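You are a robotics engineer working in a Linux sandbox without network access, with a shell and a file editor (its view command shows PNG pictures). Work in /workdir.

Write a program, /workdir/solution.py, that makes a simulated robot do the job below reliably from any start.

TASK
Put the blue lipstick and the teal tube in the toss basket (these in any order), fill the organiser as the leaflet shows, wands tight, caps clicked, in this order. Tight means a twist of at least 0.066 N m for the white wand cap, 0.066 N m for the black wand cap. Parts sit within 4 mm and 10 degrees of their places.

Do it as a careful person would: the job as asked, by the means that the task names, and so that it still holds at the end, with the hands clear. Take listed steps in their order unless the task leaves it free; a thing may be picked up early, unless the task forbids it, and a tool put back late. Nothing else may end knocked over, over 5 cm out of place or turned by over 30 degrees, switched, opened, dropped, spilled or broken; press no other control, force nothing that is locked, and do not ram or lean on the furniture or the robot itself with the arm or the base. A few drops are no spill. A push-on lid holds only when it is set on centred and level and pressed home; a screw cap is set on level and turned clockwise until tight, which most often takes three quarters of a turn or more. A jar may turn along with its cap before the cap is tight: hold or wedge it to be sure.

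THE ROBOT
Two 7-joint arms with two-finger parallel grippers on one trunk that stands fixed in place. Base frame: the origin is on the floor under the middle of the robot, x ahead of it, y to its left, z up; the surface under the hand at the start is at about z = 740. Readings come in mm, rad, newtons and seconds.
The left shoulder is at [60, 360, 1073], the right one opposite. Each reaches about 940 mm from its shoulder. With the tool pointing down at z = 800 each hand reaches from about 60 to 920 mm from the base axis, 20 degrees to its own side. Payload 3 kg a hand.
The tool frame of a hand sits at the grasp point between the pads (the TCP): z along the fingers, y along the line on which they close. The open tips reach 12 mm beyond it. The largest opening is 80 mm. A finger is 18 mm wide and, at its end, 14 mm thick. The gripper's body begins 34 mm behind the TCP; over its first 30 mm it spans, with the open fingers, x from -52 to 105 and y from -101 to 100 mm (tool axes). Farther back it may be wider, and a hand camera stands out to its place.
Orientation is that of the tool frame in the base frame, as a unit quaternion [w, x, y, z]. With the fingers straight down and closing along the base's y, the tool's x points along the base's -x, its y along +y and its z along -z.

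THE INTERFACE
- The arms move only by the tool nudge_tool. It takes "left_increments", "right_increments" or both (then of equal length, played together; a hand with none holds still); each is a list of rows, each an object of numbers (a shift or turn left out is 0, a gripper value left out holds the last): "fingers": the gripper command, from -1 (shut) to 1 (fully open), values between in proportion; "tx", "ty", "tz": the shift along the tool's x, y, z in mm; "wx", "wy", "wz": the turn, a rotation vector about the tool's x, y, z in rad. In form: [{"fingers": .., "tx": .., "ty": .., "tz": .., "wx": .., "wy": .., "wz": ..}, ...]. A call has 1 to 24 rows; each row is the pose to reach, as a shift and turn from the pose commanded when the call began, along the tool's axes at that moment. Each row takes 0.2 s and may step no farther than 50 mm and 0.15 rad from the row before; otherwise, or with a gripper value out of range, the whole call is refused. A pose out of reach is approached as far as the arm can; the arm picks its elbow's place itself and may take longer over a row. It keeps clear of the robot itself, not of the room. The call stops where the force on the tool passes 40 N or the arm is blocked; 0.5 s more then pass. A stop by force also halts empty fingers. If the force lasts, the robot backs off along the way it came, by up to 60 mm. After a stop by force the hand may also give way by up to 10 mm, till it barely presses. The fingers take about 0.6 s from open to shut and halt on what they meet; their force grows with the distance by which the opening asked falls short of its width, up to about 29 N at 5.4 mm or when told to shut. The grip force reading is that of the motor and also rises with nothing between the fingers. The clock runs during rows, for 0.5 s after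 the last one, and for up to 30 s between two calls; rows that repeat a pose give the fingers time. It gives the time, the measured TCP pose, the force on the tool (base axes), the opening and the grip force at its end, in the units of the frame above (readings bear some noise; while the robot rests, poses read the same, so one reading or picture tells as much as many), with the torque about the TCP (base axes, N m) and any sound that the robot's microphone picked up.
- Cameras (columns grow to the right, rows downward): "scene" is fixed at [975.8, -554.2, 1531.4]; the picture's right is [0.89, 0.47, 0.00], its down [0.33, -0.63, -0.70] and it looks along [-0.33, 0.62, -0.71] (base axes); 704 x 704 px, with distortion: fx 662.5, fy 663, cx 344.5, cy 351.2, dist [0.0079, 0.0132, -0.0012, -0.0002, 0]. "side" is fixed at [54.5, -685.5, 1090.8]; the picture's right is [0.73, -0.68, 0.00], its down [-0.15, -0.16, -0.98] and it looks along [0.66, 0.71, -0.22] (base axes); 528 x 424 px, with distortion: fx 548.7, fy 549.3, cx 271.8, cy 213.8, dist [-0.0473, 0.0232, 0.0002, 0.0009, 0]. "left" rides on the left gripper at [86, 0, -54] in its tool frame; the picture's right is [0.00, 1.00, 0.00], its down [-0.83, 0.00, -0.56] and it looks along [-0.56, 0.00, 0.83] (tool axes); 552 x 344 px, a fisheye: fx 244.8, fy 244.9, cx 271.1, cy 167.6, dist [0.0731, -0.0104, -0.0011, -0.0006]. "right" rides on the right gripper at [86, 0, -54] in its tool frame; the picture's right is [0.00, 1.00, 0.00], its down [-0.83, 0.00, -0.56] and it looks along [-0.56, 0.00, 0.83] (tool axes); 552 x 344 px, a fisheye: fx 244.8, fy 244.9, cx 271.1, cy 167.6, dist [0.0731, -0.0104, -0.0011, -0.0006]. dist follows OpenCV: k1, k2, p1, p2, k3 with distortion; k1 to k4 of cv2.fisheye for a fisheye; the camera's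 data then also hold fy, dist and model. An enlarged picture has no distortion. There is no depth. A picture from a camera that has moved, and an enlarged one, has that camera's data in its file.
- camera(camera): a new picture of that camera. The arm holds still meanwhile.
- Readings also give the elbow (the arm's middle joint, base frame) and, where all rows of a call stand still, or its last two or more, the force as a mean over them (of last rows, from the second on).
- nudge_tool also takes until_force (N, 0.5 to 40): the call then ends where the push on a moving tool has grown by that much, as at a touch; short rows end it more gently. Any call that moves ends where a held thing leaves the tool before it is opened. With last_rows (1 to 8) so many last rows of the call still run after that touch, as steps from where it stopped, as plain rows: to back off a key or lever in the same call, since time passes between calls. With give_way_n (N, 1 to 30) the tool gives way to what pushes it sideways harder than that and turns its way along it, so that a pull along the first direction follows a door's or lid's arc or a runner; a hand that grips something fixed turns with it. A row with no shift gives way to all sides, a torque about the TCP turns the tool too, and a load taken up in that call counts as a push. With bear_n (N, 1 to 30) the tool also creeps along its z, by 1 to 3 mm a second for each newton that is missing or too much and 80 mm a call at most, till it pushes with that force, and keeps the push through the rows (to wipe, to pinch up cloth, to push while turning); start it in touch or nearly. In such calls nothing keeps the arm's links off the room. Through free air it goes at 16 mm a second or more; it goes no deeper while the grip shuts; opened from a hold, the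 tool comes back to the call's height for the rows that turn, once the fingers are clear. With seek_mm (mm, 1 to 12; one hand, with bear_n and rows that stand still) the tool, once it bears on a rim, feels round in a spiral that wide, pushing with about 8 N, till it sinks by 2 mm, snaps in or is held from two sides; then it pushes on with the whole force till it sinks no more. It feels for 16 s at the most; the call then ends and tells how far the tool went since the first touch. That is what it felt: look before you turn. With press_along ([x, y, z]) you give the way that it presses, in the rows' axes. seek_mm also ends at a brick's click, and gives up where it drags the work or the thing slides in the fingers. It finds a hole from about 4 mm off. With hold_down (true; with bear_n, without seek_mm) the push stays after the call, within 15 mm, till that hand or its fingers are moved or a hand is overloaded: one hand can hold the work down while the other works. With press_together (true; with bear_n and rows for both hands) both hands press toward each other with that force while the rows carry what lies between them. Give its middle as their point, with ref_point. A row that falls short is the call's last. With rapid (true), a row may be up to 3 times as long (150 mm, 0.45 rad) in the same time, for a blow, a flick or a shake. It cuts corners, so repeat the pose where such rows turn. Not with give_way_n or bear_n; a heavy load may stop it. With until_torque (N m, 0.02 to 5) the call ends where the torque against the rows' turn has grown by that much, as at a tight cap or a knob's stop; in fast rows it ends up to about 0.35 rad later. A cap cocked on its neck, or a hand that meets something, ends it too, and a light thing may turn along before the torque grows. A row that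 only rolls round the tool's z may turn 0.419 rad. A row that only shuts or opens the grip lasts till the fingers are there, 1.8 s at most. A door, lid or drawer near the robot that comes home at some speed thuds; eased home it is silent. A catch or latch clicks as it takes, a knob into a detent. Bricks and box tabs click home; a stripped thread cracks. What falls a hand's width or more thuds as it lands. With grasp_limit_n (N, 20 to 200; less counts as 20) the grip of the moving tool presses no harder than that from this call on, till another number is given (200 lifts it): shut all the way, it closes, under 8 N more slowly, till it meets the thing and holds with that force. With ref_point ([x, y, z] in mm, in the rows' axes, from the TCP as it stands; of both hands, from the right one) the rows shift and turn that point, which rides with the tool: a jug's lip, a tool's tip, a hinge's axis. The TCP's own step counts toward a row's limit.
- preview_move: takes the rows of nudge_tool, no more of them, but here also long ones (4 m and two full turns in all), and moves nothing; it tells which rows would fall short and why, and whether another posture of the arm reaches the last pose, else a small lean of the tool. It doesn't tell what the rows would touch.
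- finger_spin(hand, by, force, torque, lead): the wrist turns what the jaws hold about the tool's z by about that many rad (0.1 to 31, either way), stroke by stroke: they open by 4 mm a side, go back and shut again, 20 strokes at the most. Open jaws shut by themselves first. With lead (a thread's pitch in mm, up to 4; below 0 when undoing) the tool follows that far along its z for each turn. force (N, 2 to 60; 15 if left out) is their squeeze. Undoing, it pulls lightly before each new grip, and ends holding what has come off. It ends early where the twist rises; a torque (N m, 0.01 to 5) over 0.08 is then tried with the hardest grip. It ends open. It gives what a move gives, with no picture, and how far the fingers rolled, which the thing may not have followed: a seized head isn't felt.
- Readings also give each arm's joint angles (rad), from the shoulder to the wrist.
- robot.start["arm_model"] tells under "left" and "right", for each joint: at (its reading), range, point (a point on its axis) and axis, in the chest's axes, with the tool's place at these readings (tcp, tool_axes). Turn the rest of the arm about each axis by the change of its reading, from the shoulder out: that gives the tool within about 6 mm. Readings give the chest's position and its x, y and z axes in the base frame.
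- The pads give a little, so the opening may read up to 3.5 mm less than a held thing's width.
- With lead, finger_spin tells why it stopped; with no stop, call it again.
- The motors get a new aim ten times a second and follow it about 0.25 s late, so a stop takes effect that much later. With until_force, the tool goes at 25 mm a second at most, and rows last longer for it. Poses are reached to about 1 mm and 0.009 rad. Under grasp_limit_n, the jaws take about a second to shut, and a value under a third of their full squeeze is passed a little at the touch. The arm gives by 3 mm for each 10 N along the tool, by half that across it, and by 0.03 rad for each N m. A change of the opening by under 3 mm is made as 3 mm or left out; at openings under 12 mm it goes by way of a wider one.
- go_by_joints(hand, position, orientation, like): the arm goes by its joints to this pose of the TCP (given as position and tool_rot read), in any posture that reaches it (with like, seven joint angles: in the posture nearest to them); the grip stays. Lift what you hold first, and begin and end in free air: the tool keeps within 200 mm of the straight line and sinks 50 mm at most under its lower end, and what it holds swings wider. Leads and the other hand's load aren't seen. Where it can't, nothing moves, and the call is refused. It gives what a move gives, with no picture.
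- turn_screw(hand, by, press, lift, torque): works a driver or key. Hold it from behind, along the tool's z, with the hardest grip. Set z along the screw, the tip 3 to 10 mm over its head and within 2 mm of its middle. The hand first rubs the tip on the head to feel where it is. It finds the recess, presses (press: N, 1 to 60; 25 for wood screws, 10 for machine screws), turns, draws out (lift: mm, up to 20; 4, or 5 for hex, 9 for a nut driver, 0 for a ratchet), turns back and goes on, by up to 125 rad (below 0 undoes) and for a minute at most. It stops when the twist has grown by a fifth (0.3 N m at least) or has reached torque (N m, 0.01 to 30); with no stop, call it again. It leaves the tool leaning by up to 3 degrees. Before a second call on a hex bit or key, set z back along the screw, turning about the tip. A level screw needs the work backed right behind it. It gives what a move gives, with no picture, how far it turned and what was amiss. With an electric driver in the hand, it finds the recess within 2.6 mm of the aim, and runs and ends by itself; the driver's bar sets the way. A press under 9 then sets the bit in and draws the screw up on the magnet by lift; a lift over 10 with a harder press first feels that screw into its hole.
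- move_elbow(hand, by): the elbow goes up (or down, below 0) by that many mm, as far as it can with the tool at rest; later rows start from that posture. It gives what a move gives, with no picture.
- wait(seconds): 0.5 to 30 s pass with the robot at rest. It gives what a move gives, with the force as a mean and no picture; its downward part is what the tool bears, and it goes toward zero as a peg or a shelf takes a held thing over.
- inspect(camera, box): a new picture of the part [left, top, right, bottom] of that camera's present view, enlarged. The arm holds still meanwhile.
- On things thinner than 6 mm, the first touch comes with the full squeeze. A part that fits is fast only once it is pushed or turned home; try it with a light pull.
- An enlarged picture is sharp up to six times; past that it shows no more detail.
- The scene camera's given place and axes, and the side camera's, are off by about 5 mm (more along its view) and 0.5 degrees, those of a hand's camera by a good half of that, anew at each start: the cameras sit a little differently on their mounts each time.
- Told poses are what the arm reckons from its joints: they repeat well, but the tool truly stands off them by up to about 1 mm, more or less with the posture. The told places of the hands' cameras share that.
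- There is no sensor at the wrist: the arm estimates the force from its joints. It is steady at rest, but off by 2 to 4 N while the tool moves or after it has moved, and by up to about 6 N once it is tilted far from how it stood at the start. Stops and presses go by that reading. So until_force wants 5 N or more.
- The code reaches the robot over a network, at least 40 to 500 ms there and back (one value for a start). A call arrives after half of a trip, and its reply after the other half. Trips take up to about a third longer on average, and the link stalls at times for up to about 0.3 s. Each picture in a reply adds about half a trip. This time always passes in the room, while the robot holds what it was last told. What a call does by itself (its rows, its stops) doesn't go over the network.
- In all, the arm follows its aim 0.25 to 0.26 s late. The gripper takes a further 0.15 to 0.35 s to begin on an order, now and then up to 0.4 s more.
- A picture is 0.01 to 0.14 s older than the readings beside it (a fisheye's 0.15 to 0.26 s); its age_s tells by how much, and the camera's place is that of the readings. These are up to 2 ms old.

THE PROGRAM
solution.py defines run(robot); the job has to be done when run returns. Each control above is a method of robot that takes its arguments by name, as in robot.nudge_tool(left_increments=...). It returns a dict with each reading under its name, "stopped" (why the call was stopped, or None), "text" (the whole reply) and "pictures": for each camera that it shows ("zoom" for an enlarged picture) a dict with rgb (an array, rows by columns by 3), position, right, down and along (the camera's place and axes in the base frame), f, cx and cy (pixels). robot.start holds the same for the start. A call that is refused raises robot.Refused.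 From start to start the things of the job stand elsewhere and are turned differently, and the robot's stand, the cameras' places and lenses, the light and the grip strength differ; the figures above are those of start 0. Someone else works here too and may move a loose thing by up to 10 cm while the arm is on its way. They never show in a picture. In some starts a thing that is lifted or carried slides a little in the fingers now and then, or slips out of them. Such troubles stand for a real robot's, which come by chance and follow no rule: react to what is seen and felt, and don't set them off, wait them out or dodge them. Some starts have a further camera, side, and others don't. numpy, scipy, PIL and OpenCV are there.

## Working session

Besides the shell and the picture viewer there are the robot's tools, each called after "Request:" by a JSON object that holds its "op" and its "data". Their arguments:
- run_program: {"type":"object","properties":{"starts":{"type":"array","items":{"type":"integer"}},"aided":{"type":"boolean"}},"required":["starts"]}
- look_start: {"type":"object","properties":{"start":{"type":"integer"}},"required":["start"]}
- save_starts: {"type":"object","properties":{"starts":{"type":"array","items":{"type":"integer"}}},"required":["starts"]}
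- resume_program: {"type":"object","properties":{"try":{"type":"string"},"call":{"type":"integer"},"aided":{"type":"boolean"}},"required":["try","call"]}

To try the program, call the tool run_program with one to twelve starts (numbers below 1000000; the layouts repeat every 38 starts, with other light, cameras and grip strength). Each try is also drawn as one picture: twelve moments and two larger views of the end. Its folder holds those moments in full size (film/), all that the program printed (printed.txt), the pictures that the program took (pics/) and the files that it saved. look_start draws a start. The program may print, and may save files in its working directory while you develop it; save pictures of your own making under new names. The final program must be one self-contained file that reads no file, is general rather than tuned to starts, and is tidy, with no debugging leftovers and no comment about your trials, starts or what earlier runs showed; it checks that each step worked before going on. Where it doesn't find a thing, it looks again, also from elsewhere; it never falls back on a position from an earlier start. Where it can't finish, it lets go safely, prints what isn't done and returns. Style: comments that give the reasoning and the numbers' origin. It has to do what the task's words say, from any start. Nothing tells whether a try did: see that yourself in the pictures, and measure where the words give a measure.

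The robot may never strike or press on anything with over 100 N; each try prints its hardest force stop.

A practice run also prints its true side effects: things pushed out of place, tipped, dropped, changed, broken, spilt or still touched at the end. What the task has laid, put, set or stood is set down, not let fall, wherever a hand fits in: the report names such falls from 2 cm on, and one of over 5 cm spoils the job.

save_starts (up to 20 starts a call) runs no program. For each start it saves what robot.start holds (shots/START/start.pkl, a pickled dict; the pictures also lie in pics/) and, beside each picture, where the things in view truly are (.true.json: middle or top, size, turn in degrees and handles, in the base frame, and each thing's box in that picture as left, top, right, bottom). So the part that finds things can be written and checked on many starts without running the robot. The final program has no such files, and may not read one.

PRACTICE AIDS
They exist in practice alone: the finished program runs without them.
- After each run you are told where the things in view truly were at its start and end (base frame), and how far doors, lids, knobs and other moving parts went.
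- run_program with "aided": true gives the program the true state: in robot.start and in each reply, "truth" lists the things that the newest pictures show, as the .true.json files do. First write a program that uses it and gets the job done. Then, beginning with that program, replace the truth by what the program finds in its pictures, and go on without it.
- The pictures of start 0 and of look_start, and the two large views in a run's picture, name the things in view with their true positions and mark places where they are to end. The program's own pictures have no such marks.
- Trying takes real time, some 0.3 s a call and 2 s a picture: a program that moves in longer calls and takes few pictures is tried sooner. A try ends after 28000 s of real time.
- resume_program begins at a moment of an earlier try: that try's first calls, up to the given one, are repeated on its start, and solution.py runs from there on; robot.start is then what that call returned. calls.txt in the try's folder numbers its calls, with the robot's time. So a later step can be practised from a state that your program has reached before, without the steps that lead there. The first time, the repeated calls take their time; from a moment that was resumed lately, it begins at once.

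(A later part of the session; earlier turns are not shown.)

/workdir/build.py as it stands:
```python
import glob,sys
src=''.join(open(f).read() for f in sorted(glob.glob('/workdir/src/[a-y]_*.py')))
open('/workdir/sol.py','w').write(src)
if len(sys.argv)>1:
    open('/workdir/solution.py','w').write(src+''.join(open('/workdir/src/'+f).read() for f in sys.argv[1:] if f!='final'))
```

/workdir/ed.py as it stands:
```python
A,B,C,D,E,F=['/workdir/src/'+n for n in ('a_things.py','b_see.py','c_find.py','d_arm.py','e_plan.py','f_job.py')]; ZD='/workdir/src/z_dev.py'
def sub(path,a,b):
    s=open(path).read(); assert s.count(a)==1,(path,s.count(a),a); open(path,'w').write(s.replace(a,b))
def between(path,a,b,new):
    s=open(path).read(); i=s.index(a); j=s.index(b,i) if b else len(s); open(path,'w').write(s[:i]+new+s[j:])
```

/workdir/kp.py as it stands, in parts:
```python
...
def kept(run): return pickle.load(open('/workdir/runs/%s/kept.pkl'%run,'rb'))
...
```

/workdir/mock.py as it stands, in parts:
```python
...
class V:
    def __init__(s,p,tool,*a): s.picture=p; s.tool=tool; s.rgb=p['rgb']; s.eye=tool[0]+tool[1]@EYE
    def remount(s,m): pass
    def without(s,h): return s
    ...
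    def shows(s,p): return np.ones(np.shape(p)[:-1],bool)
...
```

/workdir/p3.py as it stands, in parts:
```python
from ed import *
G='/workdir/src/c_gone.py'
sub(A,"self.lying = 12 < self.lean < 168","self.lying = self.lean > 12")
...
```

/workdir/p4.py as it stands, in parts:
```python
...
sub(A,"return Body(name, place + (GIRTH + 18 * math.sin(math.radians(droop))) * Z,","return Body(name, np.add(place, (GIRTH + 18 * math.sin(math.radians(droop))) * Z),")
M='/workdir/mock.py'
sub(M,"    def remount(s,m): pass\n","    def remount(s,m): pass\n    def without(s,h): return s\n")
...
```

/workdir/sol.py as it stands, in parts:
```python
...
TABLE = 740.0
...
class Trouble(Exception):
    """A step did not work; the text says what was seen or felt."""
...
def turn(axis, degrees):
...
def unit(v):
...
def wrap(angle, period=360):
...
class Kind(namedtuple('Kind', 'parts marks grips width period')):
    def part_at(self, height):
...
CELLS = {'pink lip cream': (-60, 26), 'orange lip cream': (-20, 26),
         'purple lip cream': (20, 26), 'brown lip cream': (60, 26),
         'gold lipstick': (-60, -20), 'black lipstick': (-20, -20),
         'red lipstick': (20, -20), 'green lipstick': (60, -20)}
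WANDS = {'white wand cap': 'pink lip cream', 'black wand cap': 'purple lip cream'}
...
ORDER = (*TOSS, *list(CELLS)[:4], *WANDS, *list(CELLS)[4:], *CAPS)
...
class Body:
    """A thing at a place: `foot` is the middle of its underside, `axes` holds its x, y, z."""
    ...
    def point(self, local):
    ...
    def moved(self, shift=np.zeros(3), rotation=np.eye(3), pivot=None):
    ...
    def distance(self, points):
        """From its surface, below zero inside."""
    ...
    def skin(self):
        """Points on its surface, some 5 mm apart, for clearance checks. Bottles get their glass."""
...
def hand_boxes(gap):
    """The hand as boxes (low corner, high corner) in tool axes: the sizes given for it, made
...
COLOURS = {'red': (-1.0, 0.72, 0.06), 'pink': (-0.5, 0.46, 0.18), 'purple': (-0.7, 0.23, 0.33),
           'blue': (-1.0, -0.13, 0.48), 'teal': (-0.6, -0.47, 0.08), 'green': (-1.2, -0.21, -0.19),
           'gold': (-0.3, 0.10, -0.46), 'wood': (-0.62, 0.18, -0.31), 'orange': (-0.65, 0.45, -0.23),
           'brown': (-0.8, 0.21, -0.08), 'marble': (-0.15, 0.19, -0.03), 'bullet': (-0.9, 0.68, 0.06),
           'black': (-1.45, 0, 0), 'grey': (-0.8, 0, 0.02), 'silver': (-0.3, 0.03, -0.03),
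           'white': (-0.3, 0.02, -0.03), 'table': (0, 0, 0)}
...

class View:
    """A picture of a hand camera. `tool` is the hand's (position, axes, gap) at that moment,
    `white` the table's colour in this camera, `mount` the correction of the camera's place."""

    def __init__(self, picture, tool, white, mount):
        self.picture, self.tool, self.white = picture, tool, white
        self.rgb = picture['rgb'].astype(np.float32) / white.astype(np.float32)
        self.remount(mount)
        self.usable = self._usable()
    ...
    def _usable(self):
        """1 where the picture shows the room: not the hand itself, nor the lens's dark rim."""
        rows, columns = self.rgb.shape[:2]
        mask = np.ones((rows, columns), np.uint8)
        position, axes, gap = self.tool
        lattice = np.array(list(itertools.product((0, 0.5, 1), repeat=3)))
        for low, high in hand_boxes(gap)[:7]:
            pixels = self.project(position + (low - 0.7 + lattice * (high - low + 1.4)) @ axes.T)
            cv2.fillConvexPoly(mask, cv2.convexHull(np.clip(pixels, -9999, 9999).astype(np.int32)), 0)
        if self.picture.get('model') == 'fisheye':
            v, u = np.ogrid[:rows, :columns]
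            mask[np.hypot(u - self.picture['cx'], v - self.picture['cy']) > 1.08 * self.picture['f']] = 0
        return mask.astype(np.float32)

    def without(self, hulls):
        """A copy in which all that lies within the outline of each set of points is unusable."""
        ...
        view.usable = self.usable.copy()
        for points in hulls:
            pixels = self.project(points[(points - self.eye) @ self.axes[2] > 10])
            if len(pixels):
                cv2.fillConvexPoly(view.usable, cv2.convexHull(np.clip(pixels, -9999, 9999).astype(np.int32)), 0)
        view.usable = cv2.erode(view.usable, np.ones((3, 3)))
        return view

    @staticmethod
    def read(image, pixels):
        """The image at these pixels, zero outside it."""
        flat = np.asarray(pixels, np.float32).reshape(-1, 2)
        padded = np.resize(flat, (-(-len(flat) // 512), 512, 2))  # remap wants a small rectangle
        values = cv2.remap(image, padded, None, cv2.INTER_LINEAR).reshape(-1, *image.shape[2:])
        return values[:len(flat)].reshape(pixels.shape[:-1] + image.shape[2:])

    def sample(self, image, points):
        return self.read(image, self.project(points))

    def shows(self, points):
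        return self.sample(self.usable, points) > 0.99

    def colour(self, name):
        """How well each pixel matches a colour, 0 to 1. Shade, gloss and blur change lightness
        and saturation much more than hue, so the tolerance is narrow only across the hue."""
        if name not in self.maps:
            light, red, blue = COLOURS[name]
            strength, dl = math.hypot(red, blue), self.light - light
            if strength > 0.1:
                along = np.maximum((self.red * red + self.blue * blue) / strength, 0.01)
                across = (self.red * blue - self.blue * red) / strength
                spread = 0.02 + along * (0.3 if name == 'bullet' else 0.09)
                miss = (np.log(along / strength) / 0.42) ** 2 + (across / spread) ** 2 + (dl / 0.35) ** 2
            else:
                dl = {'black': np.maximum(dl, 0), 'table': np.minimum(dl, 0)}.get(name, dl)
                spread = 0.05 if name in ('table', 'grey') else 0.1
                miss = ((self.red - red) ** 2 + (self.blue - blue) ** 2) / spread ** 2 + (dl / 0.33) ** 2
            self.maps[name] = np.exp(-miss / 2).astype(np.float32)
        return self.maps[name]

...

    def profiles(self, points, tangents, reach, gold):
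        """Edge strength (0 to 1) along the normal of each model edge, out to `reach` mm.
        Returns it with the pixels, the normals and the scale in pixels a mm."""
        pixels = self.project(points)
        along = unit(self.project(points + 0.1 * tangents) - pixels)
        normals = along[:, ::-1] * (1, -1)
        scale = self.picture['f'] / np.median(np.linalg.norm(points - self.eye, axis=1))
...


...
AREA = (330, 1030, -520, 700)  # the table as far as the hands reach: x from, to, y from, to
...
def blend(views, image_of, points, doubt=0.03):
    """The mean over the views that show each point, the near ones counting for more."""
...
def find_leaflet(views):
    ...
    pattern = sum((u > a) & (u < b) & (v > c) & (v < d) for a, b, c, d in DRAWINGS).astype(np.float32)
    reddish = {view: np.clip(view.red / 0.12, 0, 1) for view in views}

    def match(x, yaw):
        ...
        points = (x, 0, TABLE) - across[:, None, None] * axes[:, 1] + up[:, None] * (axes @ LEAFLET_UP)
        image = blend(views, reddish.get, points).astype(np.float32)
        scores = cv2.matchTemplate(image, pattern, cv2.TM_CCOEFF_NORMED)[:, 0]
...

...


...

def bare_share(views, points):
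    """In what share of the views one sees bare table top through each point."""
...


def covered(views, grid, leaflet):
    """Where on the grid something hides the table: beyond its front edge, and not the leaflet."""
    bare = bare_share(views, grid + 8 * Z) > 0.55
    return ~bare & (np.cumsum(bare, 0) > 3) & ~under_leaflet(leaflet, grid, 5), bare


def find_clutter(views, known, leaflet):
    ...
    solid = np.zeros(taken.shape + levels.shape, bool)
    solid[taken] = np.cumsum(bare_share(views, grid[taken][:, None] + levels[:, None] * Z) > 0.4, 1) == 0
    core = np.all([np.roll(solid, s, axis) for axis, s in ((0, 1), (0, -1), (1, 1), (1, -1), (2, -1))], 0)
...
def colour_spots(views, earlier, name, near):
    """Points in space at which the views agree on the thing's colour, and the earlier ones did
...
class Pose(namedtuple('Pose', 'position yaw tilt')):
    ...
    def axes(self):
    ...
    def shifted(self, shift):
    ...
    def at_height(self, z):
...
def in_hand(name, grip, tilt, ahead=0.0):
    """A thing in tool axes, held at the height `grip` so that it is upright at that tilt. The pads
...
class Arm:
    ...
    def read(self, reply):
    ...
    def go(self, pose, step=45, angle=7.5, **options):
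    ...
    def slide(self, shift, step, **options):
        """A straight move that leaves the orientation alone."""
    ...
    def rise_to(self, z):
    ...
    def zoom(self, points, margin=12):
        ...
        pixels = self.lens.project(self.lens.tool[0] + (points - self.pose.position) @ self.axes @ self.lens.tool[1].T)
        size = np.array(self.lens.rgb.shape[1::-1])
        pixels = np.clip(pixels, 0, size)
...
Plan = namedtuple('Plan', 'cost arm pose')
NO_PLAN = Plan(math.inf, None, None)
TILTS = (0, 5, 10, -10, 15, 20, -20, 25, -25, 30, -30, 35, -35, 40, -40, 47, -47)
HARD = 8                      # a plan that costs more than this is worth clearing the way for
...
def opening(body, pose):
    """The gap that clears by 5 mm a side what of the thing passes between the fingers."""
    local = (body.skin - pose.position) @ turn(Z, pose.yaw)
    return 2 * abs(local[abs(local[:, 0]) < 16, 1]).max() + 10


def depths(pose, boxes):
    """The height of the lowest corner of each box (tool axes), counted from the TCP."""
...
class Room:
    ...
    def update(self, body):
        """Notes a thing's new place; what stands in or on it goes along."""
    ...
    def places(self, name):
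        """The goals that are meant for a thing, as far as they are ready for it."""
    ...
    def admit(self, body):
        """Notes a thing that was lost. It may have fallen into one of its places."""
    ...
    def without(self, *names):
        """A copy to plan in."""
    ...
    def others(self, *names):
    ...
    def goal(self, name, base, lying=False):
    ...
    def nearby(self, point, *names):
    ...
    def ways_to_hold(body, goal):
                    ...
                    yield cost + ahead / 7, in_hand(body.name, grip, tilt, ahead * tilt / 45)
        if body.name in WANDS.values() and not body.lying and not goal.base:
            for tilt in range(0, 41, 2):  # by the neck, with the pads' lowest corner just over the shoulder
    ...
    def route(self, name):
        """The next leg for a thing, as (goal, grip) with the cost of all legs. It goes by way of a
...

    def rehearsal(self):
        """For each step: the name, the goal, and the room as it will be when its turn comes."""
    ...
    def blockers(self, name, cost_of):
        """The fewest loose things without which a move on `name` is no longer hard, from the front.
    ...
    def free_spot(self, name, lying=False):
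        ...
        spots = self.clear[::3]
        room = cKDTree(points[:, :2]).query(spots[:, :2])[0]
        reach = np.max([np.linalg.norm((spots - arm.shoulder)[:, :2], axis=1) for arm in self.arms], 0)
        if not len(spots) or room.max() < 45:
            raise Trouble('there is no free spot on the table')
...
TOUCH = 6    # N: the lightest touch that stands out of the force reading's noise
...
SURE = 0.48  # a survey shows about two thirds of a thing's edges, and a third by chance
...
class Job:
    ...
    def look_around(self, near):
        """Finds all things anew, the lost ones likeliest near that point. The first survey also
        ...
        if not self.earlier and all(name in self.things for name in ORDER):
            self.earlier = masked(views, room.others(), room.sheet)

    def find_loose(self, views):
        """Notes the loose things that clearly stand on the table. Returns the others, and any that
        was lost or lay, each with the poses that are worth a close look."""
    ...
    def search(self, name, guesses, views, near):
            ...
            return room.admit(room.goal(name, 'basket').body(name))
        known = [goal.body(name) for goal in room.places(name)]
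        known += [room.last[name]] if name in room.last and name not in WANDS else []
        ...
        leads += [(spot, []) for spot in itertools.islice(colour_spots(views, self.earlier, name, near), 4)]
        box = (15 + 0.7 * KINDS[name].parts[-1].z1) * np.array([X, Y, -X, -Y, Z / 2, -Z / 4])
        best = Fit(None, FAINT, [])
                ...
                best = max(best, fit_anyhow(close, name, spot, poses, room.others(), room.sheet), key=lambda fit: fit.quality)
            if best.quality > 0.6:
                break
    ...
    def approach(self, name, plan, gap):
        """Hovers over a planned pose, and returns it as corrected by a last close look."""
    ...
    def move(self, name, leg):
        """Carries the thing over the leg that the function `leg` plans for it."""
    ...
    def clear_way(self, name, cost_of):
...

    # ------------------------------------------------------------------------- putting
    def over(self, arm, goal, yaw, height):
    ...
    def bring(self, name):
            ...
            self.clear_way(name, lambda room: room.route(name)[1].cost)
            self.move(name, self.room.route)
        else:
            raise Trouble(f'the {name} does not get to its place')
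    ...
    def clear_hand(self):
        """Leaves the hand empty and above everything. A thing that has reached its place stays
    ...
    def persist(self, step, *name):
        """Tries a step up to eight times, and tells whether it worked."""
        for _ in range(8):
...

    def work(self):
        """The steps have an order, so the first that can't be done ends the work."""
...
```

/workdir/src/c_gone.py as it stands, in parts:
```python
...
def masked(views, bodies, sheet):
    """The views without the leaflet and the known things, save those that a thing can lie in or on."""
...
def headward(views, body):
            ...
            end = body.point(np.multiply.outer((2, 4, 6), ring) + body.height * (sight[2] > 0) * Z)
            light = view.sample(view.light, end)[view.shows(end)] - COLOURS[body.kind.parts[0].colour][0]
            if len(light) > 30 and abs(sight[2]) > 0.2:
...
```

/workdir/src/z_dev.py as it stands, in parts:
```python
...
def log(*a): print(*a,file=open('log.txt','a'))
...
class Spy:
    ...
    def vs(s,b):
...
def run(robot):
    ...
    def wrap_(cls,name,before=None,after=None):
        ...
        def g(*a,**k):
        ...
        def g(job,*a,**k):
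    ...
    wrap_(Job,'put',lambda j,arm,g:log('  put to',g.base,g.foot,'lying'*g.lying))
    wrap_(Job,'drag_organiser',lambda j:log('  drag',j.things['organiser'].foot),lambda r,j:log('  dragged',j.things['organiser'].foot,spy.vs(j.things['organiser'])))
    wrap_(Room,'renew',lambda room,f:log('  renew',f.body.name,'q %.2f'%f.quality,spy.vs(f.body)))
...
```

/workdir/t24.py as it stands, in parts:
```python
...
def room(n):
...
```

```bash
cd /workdir && cat > p5.py <<'E'
from ed import *
G='/workdir/src/c_gone.py'
between(B,"class View:","    def remount(",'''def derived(method):
    """For the images that a view derives from its picture: each is worked out once."""
    @functools.wraps(method)
    def image(view, *key):
        if (method, key) not in view.images:
            view.images[method, key] = method(view, *key)
        return view.images[method, key]
    return image


class View:
    """A picture of a hand camera. `tool` is the hand's (position, axes, gap) at that moment,
    `white` the table's colour in this camera, `mount` the correction of the camera's place."""

    def __init__(self, picture, tool, white, mount):
        self.picture, self.tool, self.white = picture, tool, white
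        self.remount(mount)
        self.usable = self._usable()
        self.images = {}

''')
sub(B,"rows, columns = self.rgb.shape[:2]","rows, columns = self.picture['rgb'].shape[:2]")
between(B,"    def colour(self, name):","    def profiles(",'''    def blurred(self, width):
        return cv2.GaussianBlur((self.picture['rgb'] / self.white).astype(np.float32), (0, 0), width)

    @derived
    def smooth(self):
        return self.blurred(0.8)

    @derived
    def tones(self):
        """Lightness, red and blue, as in COLOURS. Exposure and shadows change, so lightness is
        counted from the table in this picture."""
        logs = np.log(self.blurred(0.7) * 150 + 10)
        light, red, blue = logs.mean(2), logs[..., 0] - logs[..., 1], logs[..., 2] - logs[..., 1]
        neutral = (np.hypot(red, blue) < 0.1) & (self.usable > 0)
        return light - (np.percentile(light[neutral], 65) if neutral.mean() > 0.15 else math.log(140)), red, blue

    @derived
    def _colour(self, name):
        """Shade, gloss and blur change lightness and saturation much more than hue, so the tolerance
        is narrow only across the hue. In bytes, as a survey has some 200 such images."""
        (light, red, blue), (own_light, own_red, own_blue) = self.tones(), COLOURS[name]
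        strength, light = math.hypot(own_red, own_blue), light - own_light
        if strength > 0.1:
            along = np.maximum((red * own_red + blue * own_blue) / strength, 0.01)
            across = (red * own_blue - blue * own_red) / strength
            spread = 0.02 + along * (0.3 if name == 'bullet' else 0.09)
            miss = (np.log(along / strength) / 0.42) ** 2 + (across / spread) ** 2 + (light / 0.35) ** 2
        else:
            light = {'black': np.maximum(light, 0), 'table': np.minimum(light, 0)}.get(name, light)
            spread = 0.05 if name in ('table', 'grey') else 0.1
            miss = ((red - own_red) ** 2 + (blue - own_blue) ** 2) / spread ** 2 + (light / 0.33) ** 2
        return np.rint(255 * np.exp(-miss / 2)).astype(np.uint8)

    def colour(self, name):
        """How well each pixel matches a colour, 0 to 1."""
        return self._colour(name) * np.float32(1 / 255)

    @derived
    def gold(self):
        """Yellowness, in which the organiser's frames stand out from both marble and holes."""
        return np.maximum(-self.tones()[2], 0)

    @derived
    def reddish(self):
        return np.clip(self.tones()[1] / 0.12, 0, 1)

    @derived
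    def bare(self):
        """1 where nothing but the table shows."""
        return cv2.erode((self.colour('table') > 0.25).astype(np.float32), np.ones((3, 3)))

''')
sub(C,"    reddish = {view: np.clip(view.red / 0.12, 0, 1) for view in views}\n","")
sub(C,"blend(views, reddish.get, points)","blend(views, View.reddish, points)")
between(C,"def bare_share(","def covered(","")
sub(C,"bare = bare_share(views, grid + 8 * Z) > 0.55","bare = blend(views, View.bare, grid + 8 * Z) > 0.55")
sub(C,"np.cumsum(bare_share(views, grid[taken]","np.cumsum(blend(views, View.bare, grid[taken]")
s=open(G).read().replace("view.light","view.tones()[0]"); open(G,'w').write(s)
sub(D,"self.lens.rgb.shape[1::-1]","self.lens.picture['rgb'].shape[1::-1]")
sub(F,'''            self.earlier = masked(views, room.others(), room.sheet)
''','''            self.earlier = masked(views, room.others(), room.sheet)
        for view in self.earlier:
            view.images.clear()
''')
sub('/workdir/mock.py',"s.rgb=p['rgb'];","s.images={};")
E
python p5.py && python build.py && OMP_NUM_THREADS=1 python t47.py; grep -n "\.maps\|\.rgb\b\|view\.red\|view\.blue" src/[a-f]*; OMP_NUM_THREADS=1 python t40.py x 7 9 12 17 59 62
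```

```text
import peak 90 now 90 0.3s
views peak 109 now 109 0.4s
big peak 187 now 171 1.0s
leaflet peak 187 now 172 2.0s
basket peak 198 now 198 2.8s
stand peak 210 now 210 9.2s
places peak 211 now 212 9.3s
standing peak 225 now 225 10.1s
[np.float64(0.85), np.float64(0.77), np.float64(0.77), np.float64(0.89), np.float64(0.89), np.float64(0.96), np.float64(0.96), np.float64(0.91), np.float64(0.87), np.float64(0.73), np.float64(0.8), np.float64(0.95), np.float64(0.97)]
fit peak 231 now 231 14.5s
clutter peak 231 now 231 14.5s
spots peak 298 now 264 15.0sTraceback (most recent call last):
  File "/workdir/t40.py", line 10, in <module>
    S=[p for p,s in itertools.islice(colour_spots(V,[],n,c),6) if np.linalg.norm(p-c)<50] or [c]
             ^^^
ValueError: too many values to unpack (expected 2)
```

```bash
cd /workdir && cat > p6.py <<'E'
from ed import *
between(E,"    @staticmethod\n    def ways_to_hold","        if body.name in WANDS.values() and not body.lying",'''    @staticmethod
    def ways_to_hold(body, goal):
        """As (cost, the thing in tool axes). A lying thing is righted by swinging the hand from one
        side of the vertical to the other; `ahead` keeps the fingertips off the table then. Such a
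        grip is at the pads' corner, so the thing is better stood up and taken anew than fitted."""
        if body.lying and goal.base in (None, 'basket'):  # anywhere along its firm, thick parts
            grips = [z for z in np.arange(5, body.height, 9) if body.kind.part_at(z).foot[0] > 7]
            for grip, side, tilt in itertools.product(grips, (1, -1) if goal.lying else (0,), range(-50, 51, 10)):
                held = in_hand(body.name, grip, 90 * side + tilt, side * (4.5 + abs(tilt) / 13))
                if not fouls(held):
                    yield ((grip - np.mean(grips)) / 30) ** 2 + 2 * (not goal.lying), held
        for rank, grip in enumerate(() if goal.lying else body.kind.grips):
            cost = 0.3 * rank ** 2 + 3 * (body.lying and goal.base in ('organiser', *CELLS))
            if body.lying:
                yield from ((cost, in_hand(body.name, grip, tilt, 8)) for tilt in (43, 40, 50))
            for ahead, tilt in itertools.product((0, 7), TILTS):
                if tilt >= -20 or goal.base in (None, 'basket'):  # else it hides its own foot and the hole
                    yield cost + ahead / 7, in_hand(body.name, grip, tilt, ahead * tilt / 45)
''')
sub(E,'''    """The gap that clears by 5 mm a side what of the thing passes between the fingers."""
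    local = (body.skin - pose.position) @ turn(Z, pose.yaw)
    return 2 * abs(local[abs(local[:, 0]) < 16, 1]).max() + 10
''','''    """The gap that clears by 5 mm a side what of the thing passes between the fingers; by 3 mm
    a lying one, which a graze can't topple."""
    local = (body.skin - pose.position) @ turn(Z, pose.yaw)
    return 2 * abs(local[abs(local[:, 0]) < 16, 1]).max() + (6 if body.lying else 10)


def fouls(held):
    """Whether the held thing would reach into the hand's body."""
    points, boxes = held.skin[:, None], hand_boxes(0)[6:]
    return ((points > boxes[:, 0] - 3) & (points < boxes[:, 1] + 3)).all(2).any()
''')
sub(E,"    def rehearsal(self):",'''    def best_push(self, name):
        """For a lying thing with no room beside it: how the shut fingers can push it lengthwise
        to where it can be taken, as (plan, shift). They start 20 mm off its end, 3 mm up."""
        body, best, room = self.things[name], (NO_PLAN, None), self.without()
        points = self.nearby(body.foot, name)
        for end, aside in itertools.product((0, 1), (0, -15, 15)):
            yaw = body.yaw + 180 * end + aside
            way, length = turn(Z, yaw) @ X, 0
            while length < 160 and body.moved(length * way).distance(points).min() > -3:
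                length += 32
                room.things[name] = body.moved(length * way)
                if room.aside(name)[1].cost < HARD + 2:
                    break
            else:
                continue
            for arm, t, tilt, off in itertools.product(self.arms, range(-450, 271, 45), range(-45, 46, 15), (0, -6, 6)):
                pose = Pose(body.point(end * body.height * Z) - 20 * way + off * np.cross(Z, way), yaw + t, tilt)
                pose = pose.shifted(-6 * pose.axes[:, 2]).at_height(body.skin[:, 2].min() + 3 - depths(pose, hand_boxes(0))[0])
                cost = length / 64 + abs(aside) / 15 + abs(off) / 6 + abs(wrap(t, 90)) / 30
                for share in np.linspace(0, length + 8, length // 16 + 1):
                    if cost < best[0].cost:
                        cost += self.cost(arm, pose.shifted(share * way), 0, points, body.middle) / (length // 16 + 1)
                if cost < best[0].cost:
                    best = Plan(cost, arm, pose), (length + 8) * way
        return best

    def rehearsal(self):''')
sub(E,'''        room = cKDTree(points[:, :2]).query(spots[:, :2])[0]
''','''        room = cKDTree(points[:, :2]).query(spots[:, :2])[0]
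        room = np.minimum(room, 40 + spots[:, 0] - spots[:, 0].min(initial=AREA[1]))  # nothing should roll off the edge
''')
sub(F,"    # ------------------------------------------------------------------------- putting",'''    def push(self, name):
        plan, shift = self.room.best_push(name)
        if not plan.arm:
            raise Trouble(f'no hand can get at the {name}')
        arm, pose = plan.arm, self.approach(name, plan, 0)
        arm.go(pose, step=5, until_force=TOUCH + 2)
        arm.slide(shift, 4, until_force=TOUCH + 2)
        self.room.update(self.things[name].moved((arm.pose.position - pose.position) * (1, 1, 0) - 8 * unit(shift)))
        arm.slide(-4 * unit(shift), 2)
        arm.rise_to(TABLE + 130)

    # ------------------------------------------------------------------------- putting''')
sub(F,'''            self.move(name, self.room.route)
        else:''','''            if self.things[name].lying and self.room.route(name)[1].cost == math.inf:
                self.clear_way(name, lambda room: room.best_push(name)[0].cost)
                self.push(name)
            self.move(name, self.room.route)
        else:''')
between(F,"        known = [goal.body(name)","        box = (15",'''        known = [goal.body(name) for goal in room.places(name)] + [room.last[name]] * (name in room.last)
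        spots = itertools.islice(colour_spots(views, self.earlier, name, near), 4)
        leads = [(body.point((part.z0 + part.z1) / 2 * Z), [body]) for body in guesses + known] + [(spot, []) for spot in spots]
        leads.sort(key=lambda lead: any(body in known and not body.lying and np.linalg.norm((body.foot - near)[:2]) > 120
                                        for body in lead[1]))
''')
sub(F,"+ [room.last[name]] * (name in room.last)","+ ([room.last[name]] if name in room.last else [])")
sub(F,"if best.quality > 0.6:","if best.quality > SURE + 0.04:")
between(F,'''        """Tries a step up to eight''',"    def work(",'''        """Tries a step until the same has gone wrong four times, and tells whether it worked."""
        troubles = []
        while len(troubles) < 12 and all(troubles.count(text) < 4 for text in troubles):
            try:
                if self.unsure:
                    near = self.active.pose.position
                    self.clear_hand()
                    self.look_around(near)
                self.unsure = False
                step(*name)
                return True
            except self.failures as trouble:
                print(f'Looking again: {trouble}.')
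                troubles.append(str(trouble))
                if isinstance(trouble, Blocked):
                    self.active.snags.append(self.active.pose)
                self.unsure = True
        return False

''')
sub('/workdir/t40.py',"for p,s in itertools","for p in itertools")
sub(ZD,"    wrap_(Job,'drag_organiser'","    wrap_(Job,'push',lambda j,n:log('  push',n),lambda r,j,n:log('  pushed',spy.vs(j.things[n])))\n    wrap_(Job,'drag_organiser'")
E
python p6.py && python build.py && cat > t48.py <<'E'
from t43 import *
import t24,sol
def load(a):
    if ':' in a:
        run,n=a.split(':'); k=[k for k in kept(run) if k['tag']=='anyhow' and k['n']==int(n)][0]; N=int(run.split('start')[1]); name=k['bodies'][0][0]
        T={x[0]:Body(*x) for x in k['others']+k['bodies']}; bases=None
    else:
        N,name,T,bases=pickle.load(open('v/nogrip%s.pkl'%a,'rb')); T={n:Body(n,*x) for n,x in T.items()}
    v=sol.View; F_,R=t24.room(N); sol.View=v; R.things.clear(); R.things.update(T); R.bases=bases or {}
    if not bases:
        for m in ORDER:
            if m in T: R.admit(T[m])
    return R,name
PL=lambda p:'%s yaw %.0f tilt %.0f cost %.1f'%(p.arm.hand,p.pose.yaw,p.pose.tilt,p.cost) if p.arm else 'none'
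if __name__=='__main__':
  for a in sys.argv[1:]:
    R,n=load(a); t0=time.time(); g,p=R.route(n); print(a,n,'route',g.base,g.lying,PL(p),'%.0fs'%(time.time()-t0),flush=True)
    if p.cost>HARD: bl=R.blockers(n,lambda r:r.route(n)[1].cost); print('  blockers',bl,'%.0fs'%(time.time()-t0),flush=True)
    if p.cost==math.inf and not bl:
        p,s=R.best_push(n); print('  push',PL(p),s,'%.0fs'%(time.time()-t0),flush=True)
        if p.cost>HARD: print('  blockers',R.blockers(n,lambda r:r.best_push(n)[0].cost),'%.0fs'%(time.time()-t0),flush=True)
E
ls v/nogrip*; export OMP_NUM_THREADS=1; (timeout 500 python t48.py 1 4 20 > o2.txt 2>&1 &); timeout 500 python t48.py 026_start2:1084 026_start12:513 026_start12:178; cat o2.txt
```

```text
v/nogrip1.pkl
v/nogrip20.pkl
v/nogrip4.pkl
026_start2:1084 black lipstick route None True left yaw -124 tilt 21 cost 14.8 9s
  blockers [] 73s
026_start12:513 teal tube route basket True left yaw -166 tilt -22 cost 7.8 7s
026_start12:178 teal tube route basket True none 9s
  blockers ['brown lip cream'] 117s
1 orange lip cream route organiser False none 5s
  blockers ['green lipstick'] 55s
4 teal tube route basket True right yaw 190 tilt 30 cost 10.9 5s
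  blockers [] 82s
20 black cap route black lipstick False none 4s
  blockers [] 15s
  push none None 35s
```

```bash
cd /workdir; ls; wc src/*; ps aux --sort=-%cpu | head -5; free -m
```

```text
__pycache__
build.py
dev.py
ds.py
ed.py
falls.pkl
fd.py
found0.pkl
found1.pkl
kp.py
leaflets.pkl
lg.py
lib0.py
mock.py
mont.py
mounts.pkl
o1.txt
o2.txt
off.py
p1.py
p2.py
p3.py
p4.py
p5.py
p6.py
pics
runs
sh.py
shots
sol.py
solution.py
src
src_v1
src_v2
start0
summ.py
t1.py
t10.py
t11.py
t12.py
t13.py
t14.py
t15.py
t16.py
t17.py
t18.py
t2.py
t20.py
t21.py
t22.py
t23.py
t24.py
t25.py
t26.py
t27.py
t28.py
t29.py
t3.py
t30.py
t31.py
t32.py
t33.py
t34.py
t35.py
t36.py
t37.py
t38.py
t39.py
t4.py
t40.py
t41.py
t42.py
t43.py
t44.py
t45.py
t46.py
t47.py
t48.py
t5.py
t6.py
t7.py
t8.py
t9.py
t_cal.py
t_cal2.py
t_col.py
top.py
v
   284   1840  13642 src/a_things.py
   268   1891  14879 src/b_see.py
   248   1818  12934 src/c_find.py
   141   1125   8267 src/c_gone.py
   205   1287  10704 src/d_arm.py
   416   3205  24666 src/e_plan.py
   544   3207  27928 src/f_job.py
    34    105   2301 src/z_collect.py
   113    558   8846 src/z_dev.py
    51    162   2788 src/z_drop.txt
     1      7     95 src/z_drop2.txt
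    25     77   1575 src/z_exp.py
    24     82   1293 src/z_reach.py
  2354  15364 129918 total
USER       PID %CPU %MEM    VSZ   RSS TTY      STAT START   TIME COMMAND
root        51  2.1  0.0      0     0 ?        S    06:00  13:30 [kswapd0]
root         1  0.5  0.3  67516 14632 ?        S<Ll 06:00   3:16 /process_api --firecracker-init --addr 0.0.0.0:2024 --max-ws-buffer-size 32768 --block-local-connections --log-vsock-port 5002 --control-vsock-port 5001 --listen-vsock-port 2024 --tcp-readiness-only --auth-required
               total        used        free      shared  buff/cache   available
Mem:            3984         544        3273          13         403        3440
Swap:              0           0           0
```

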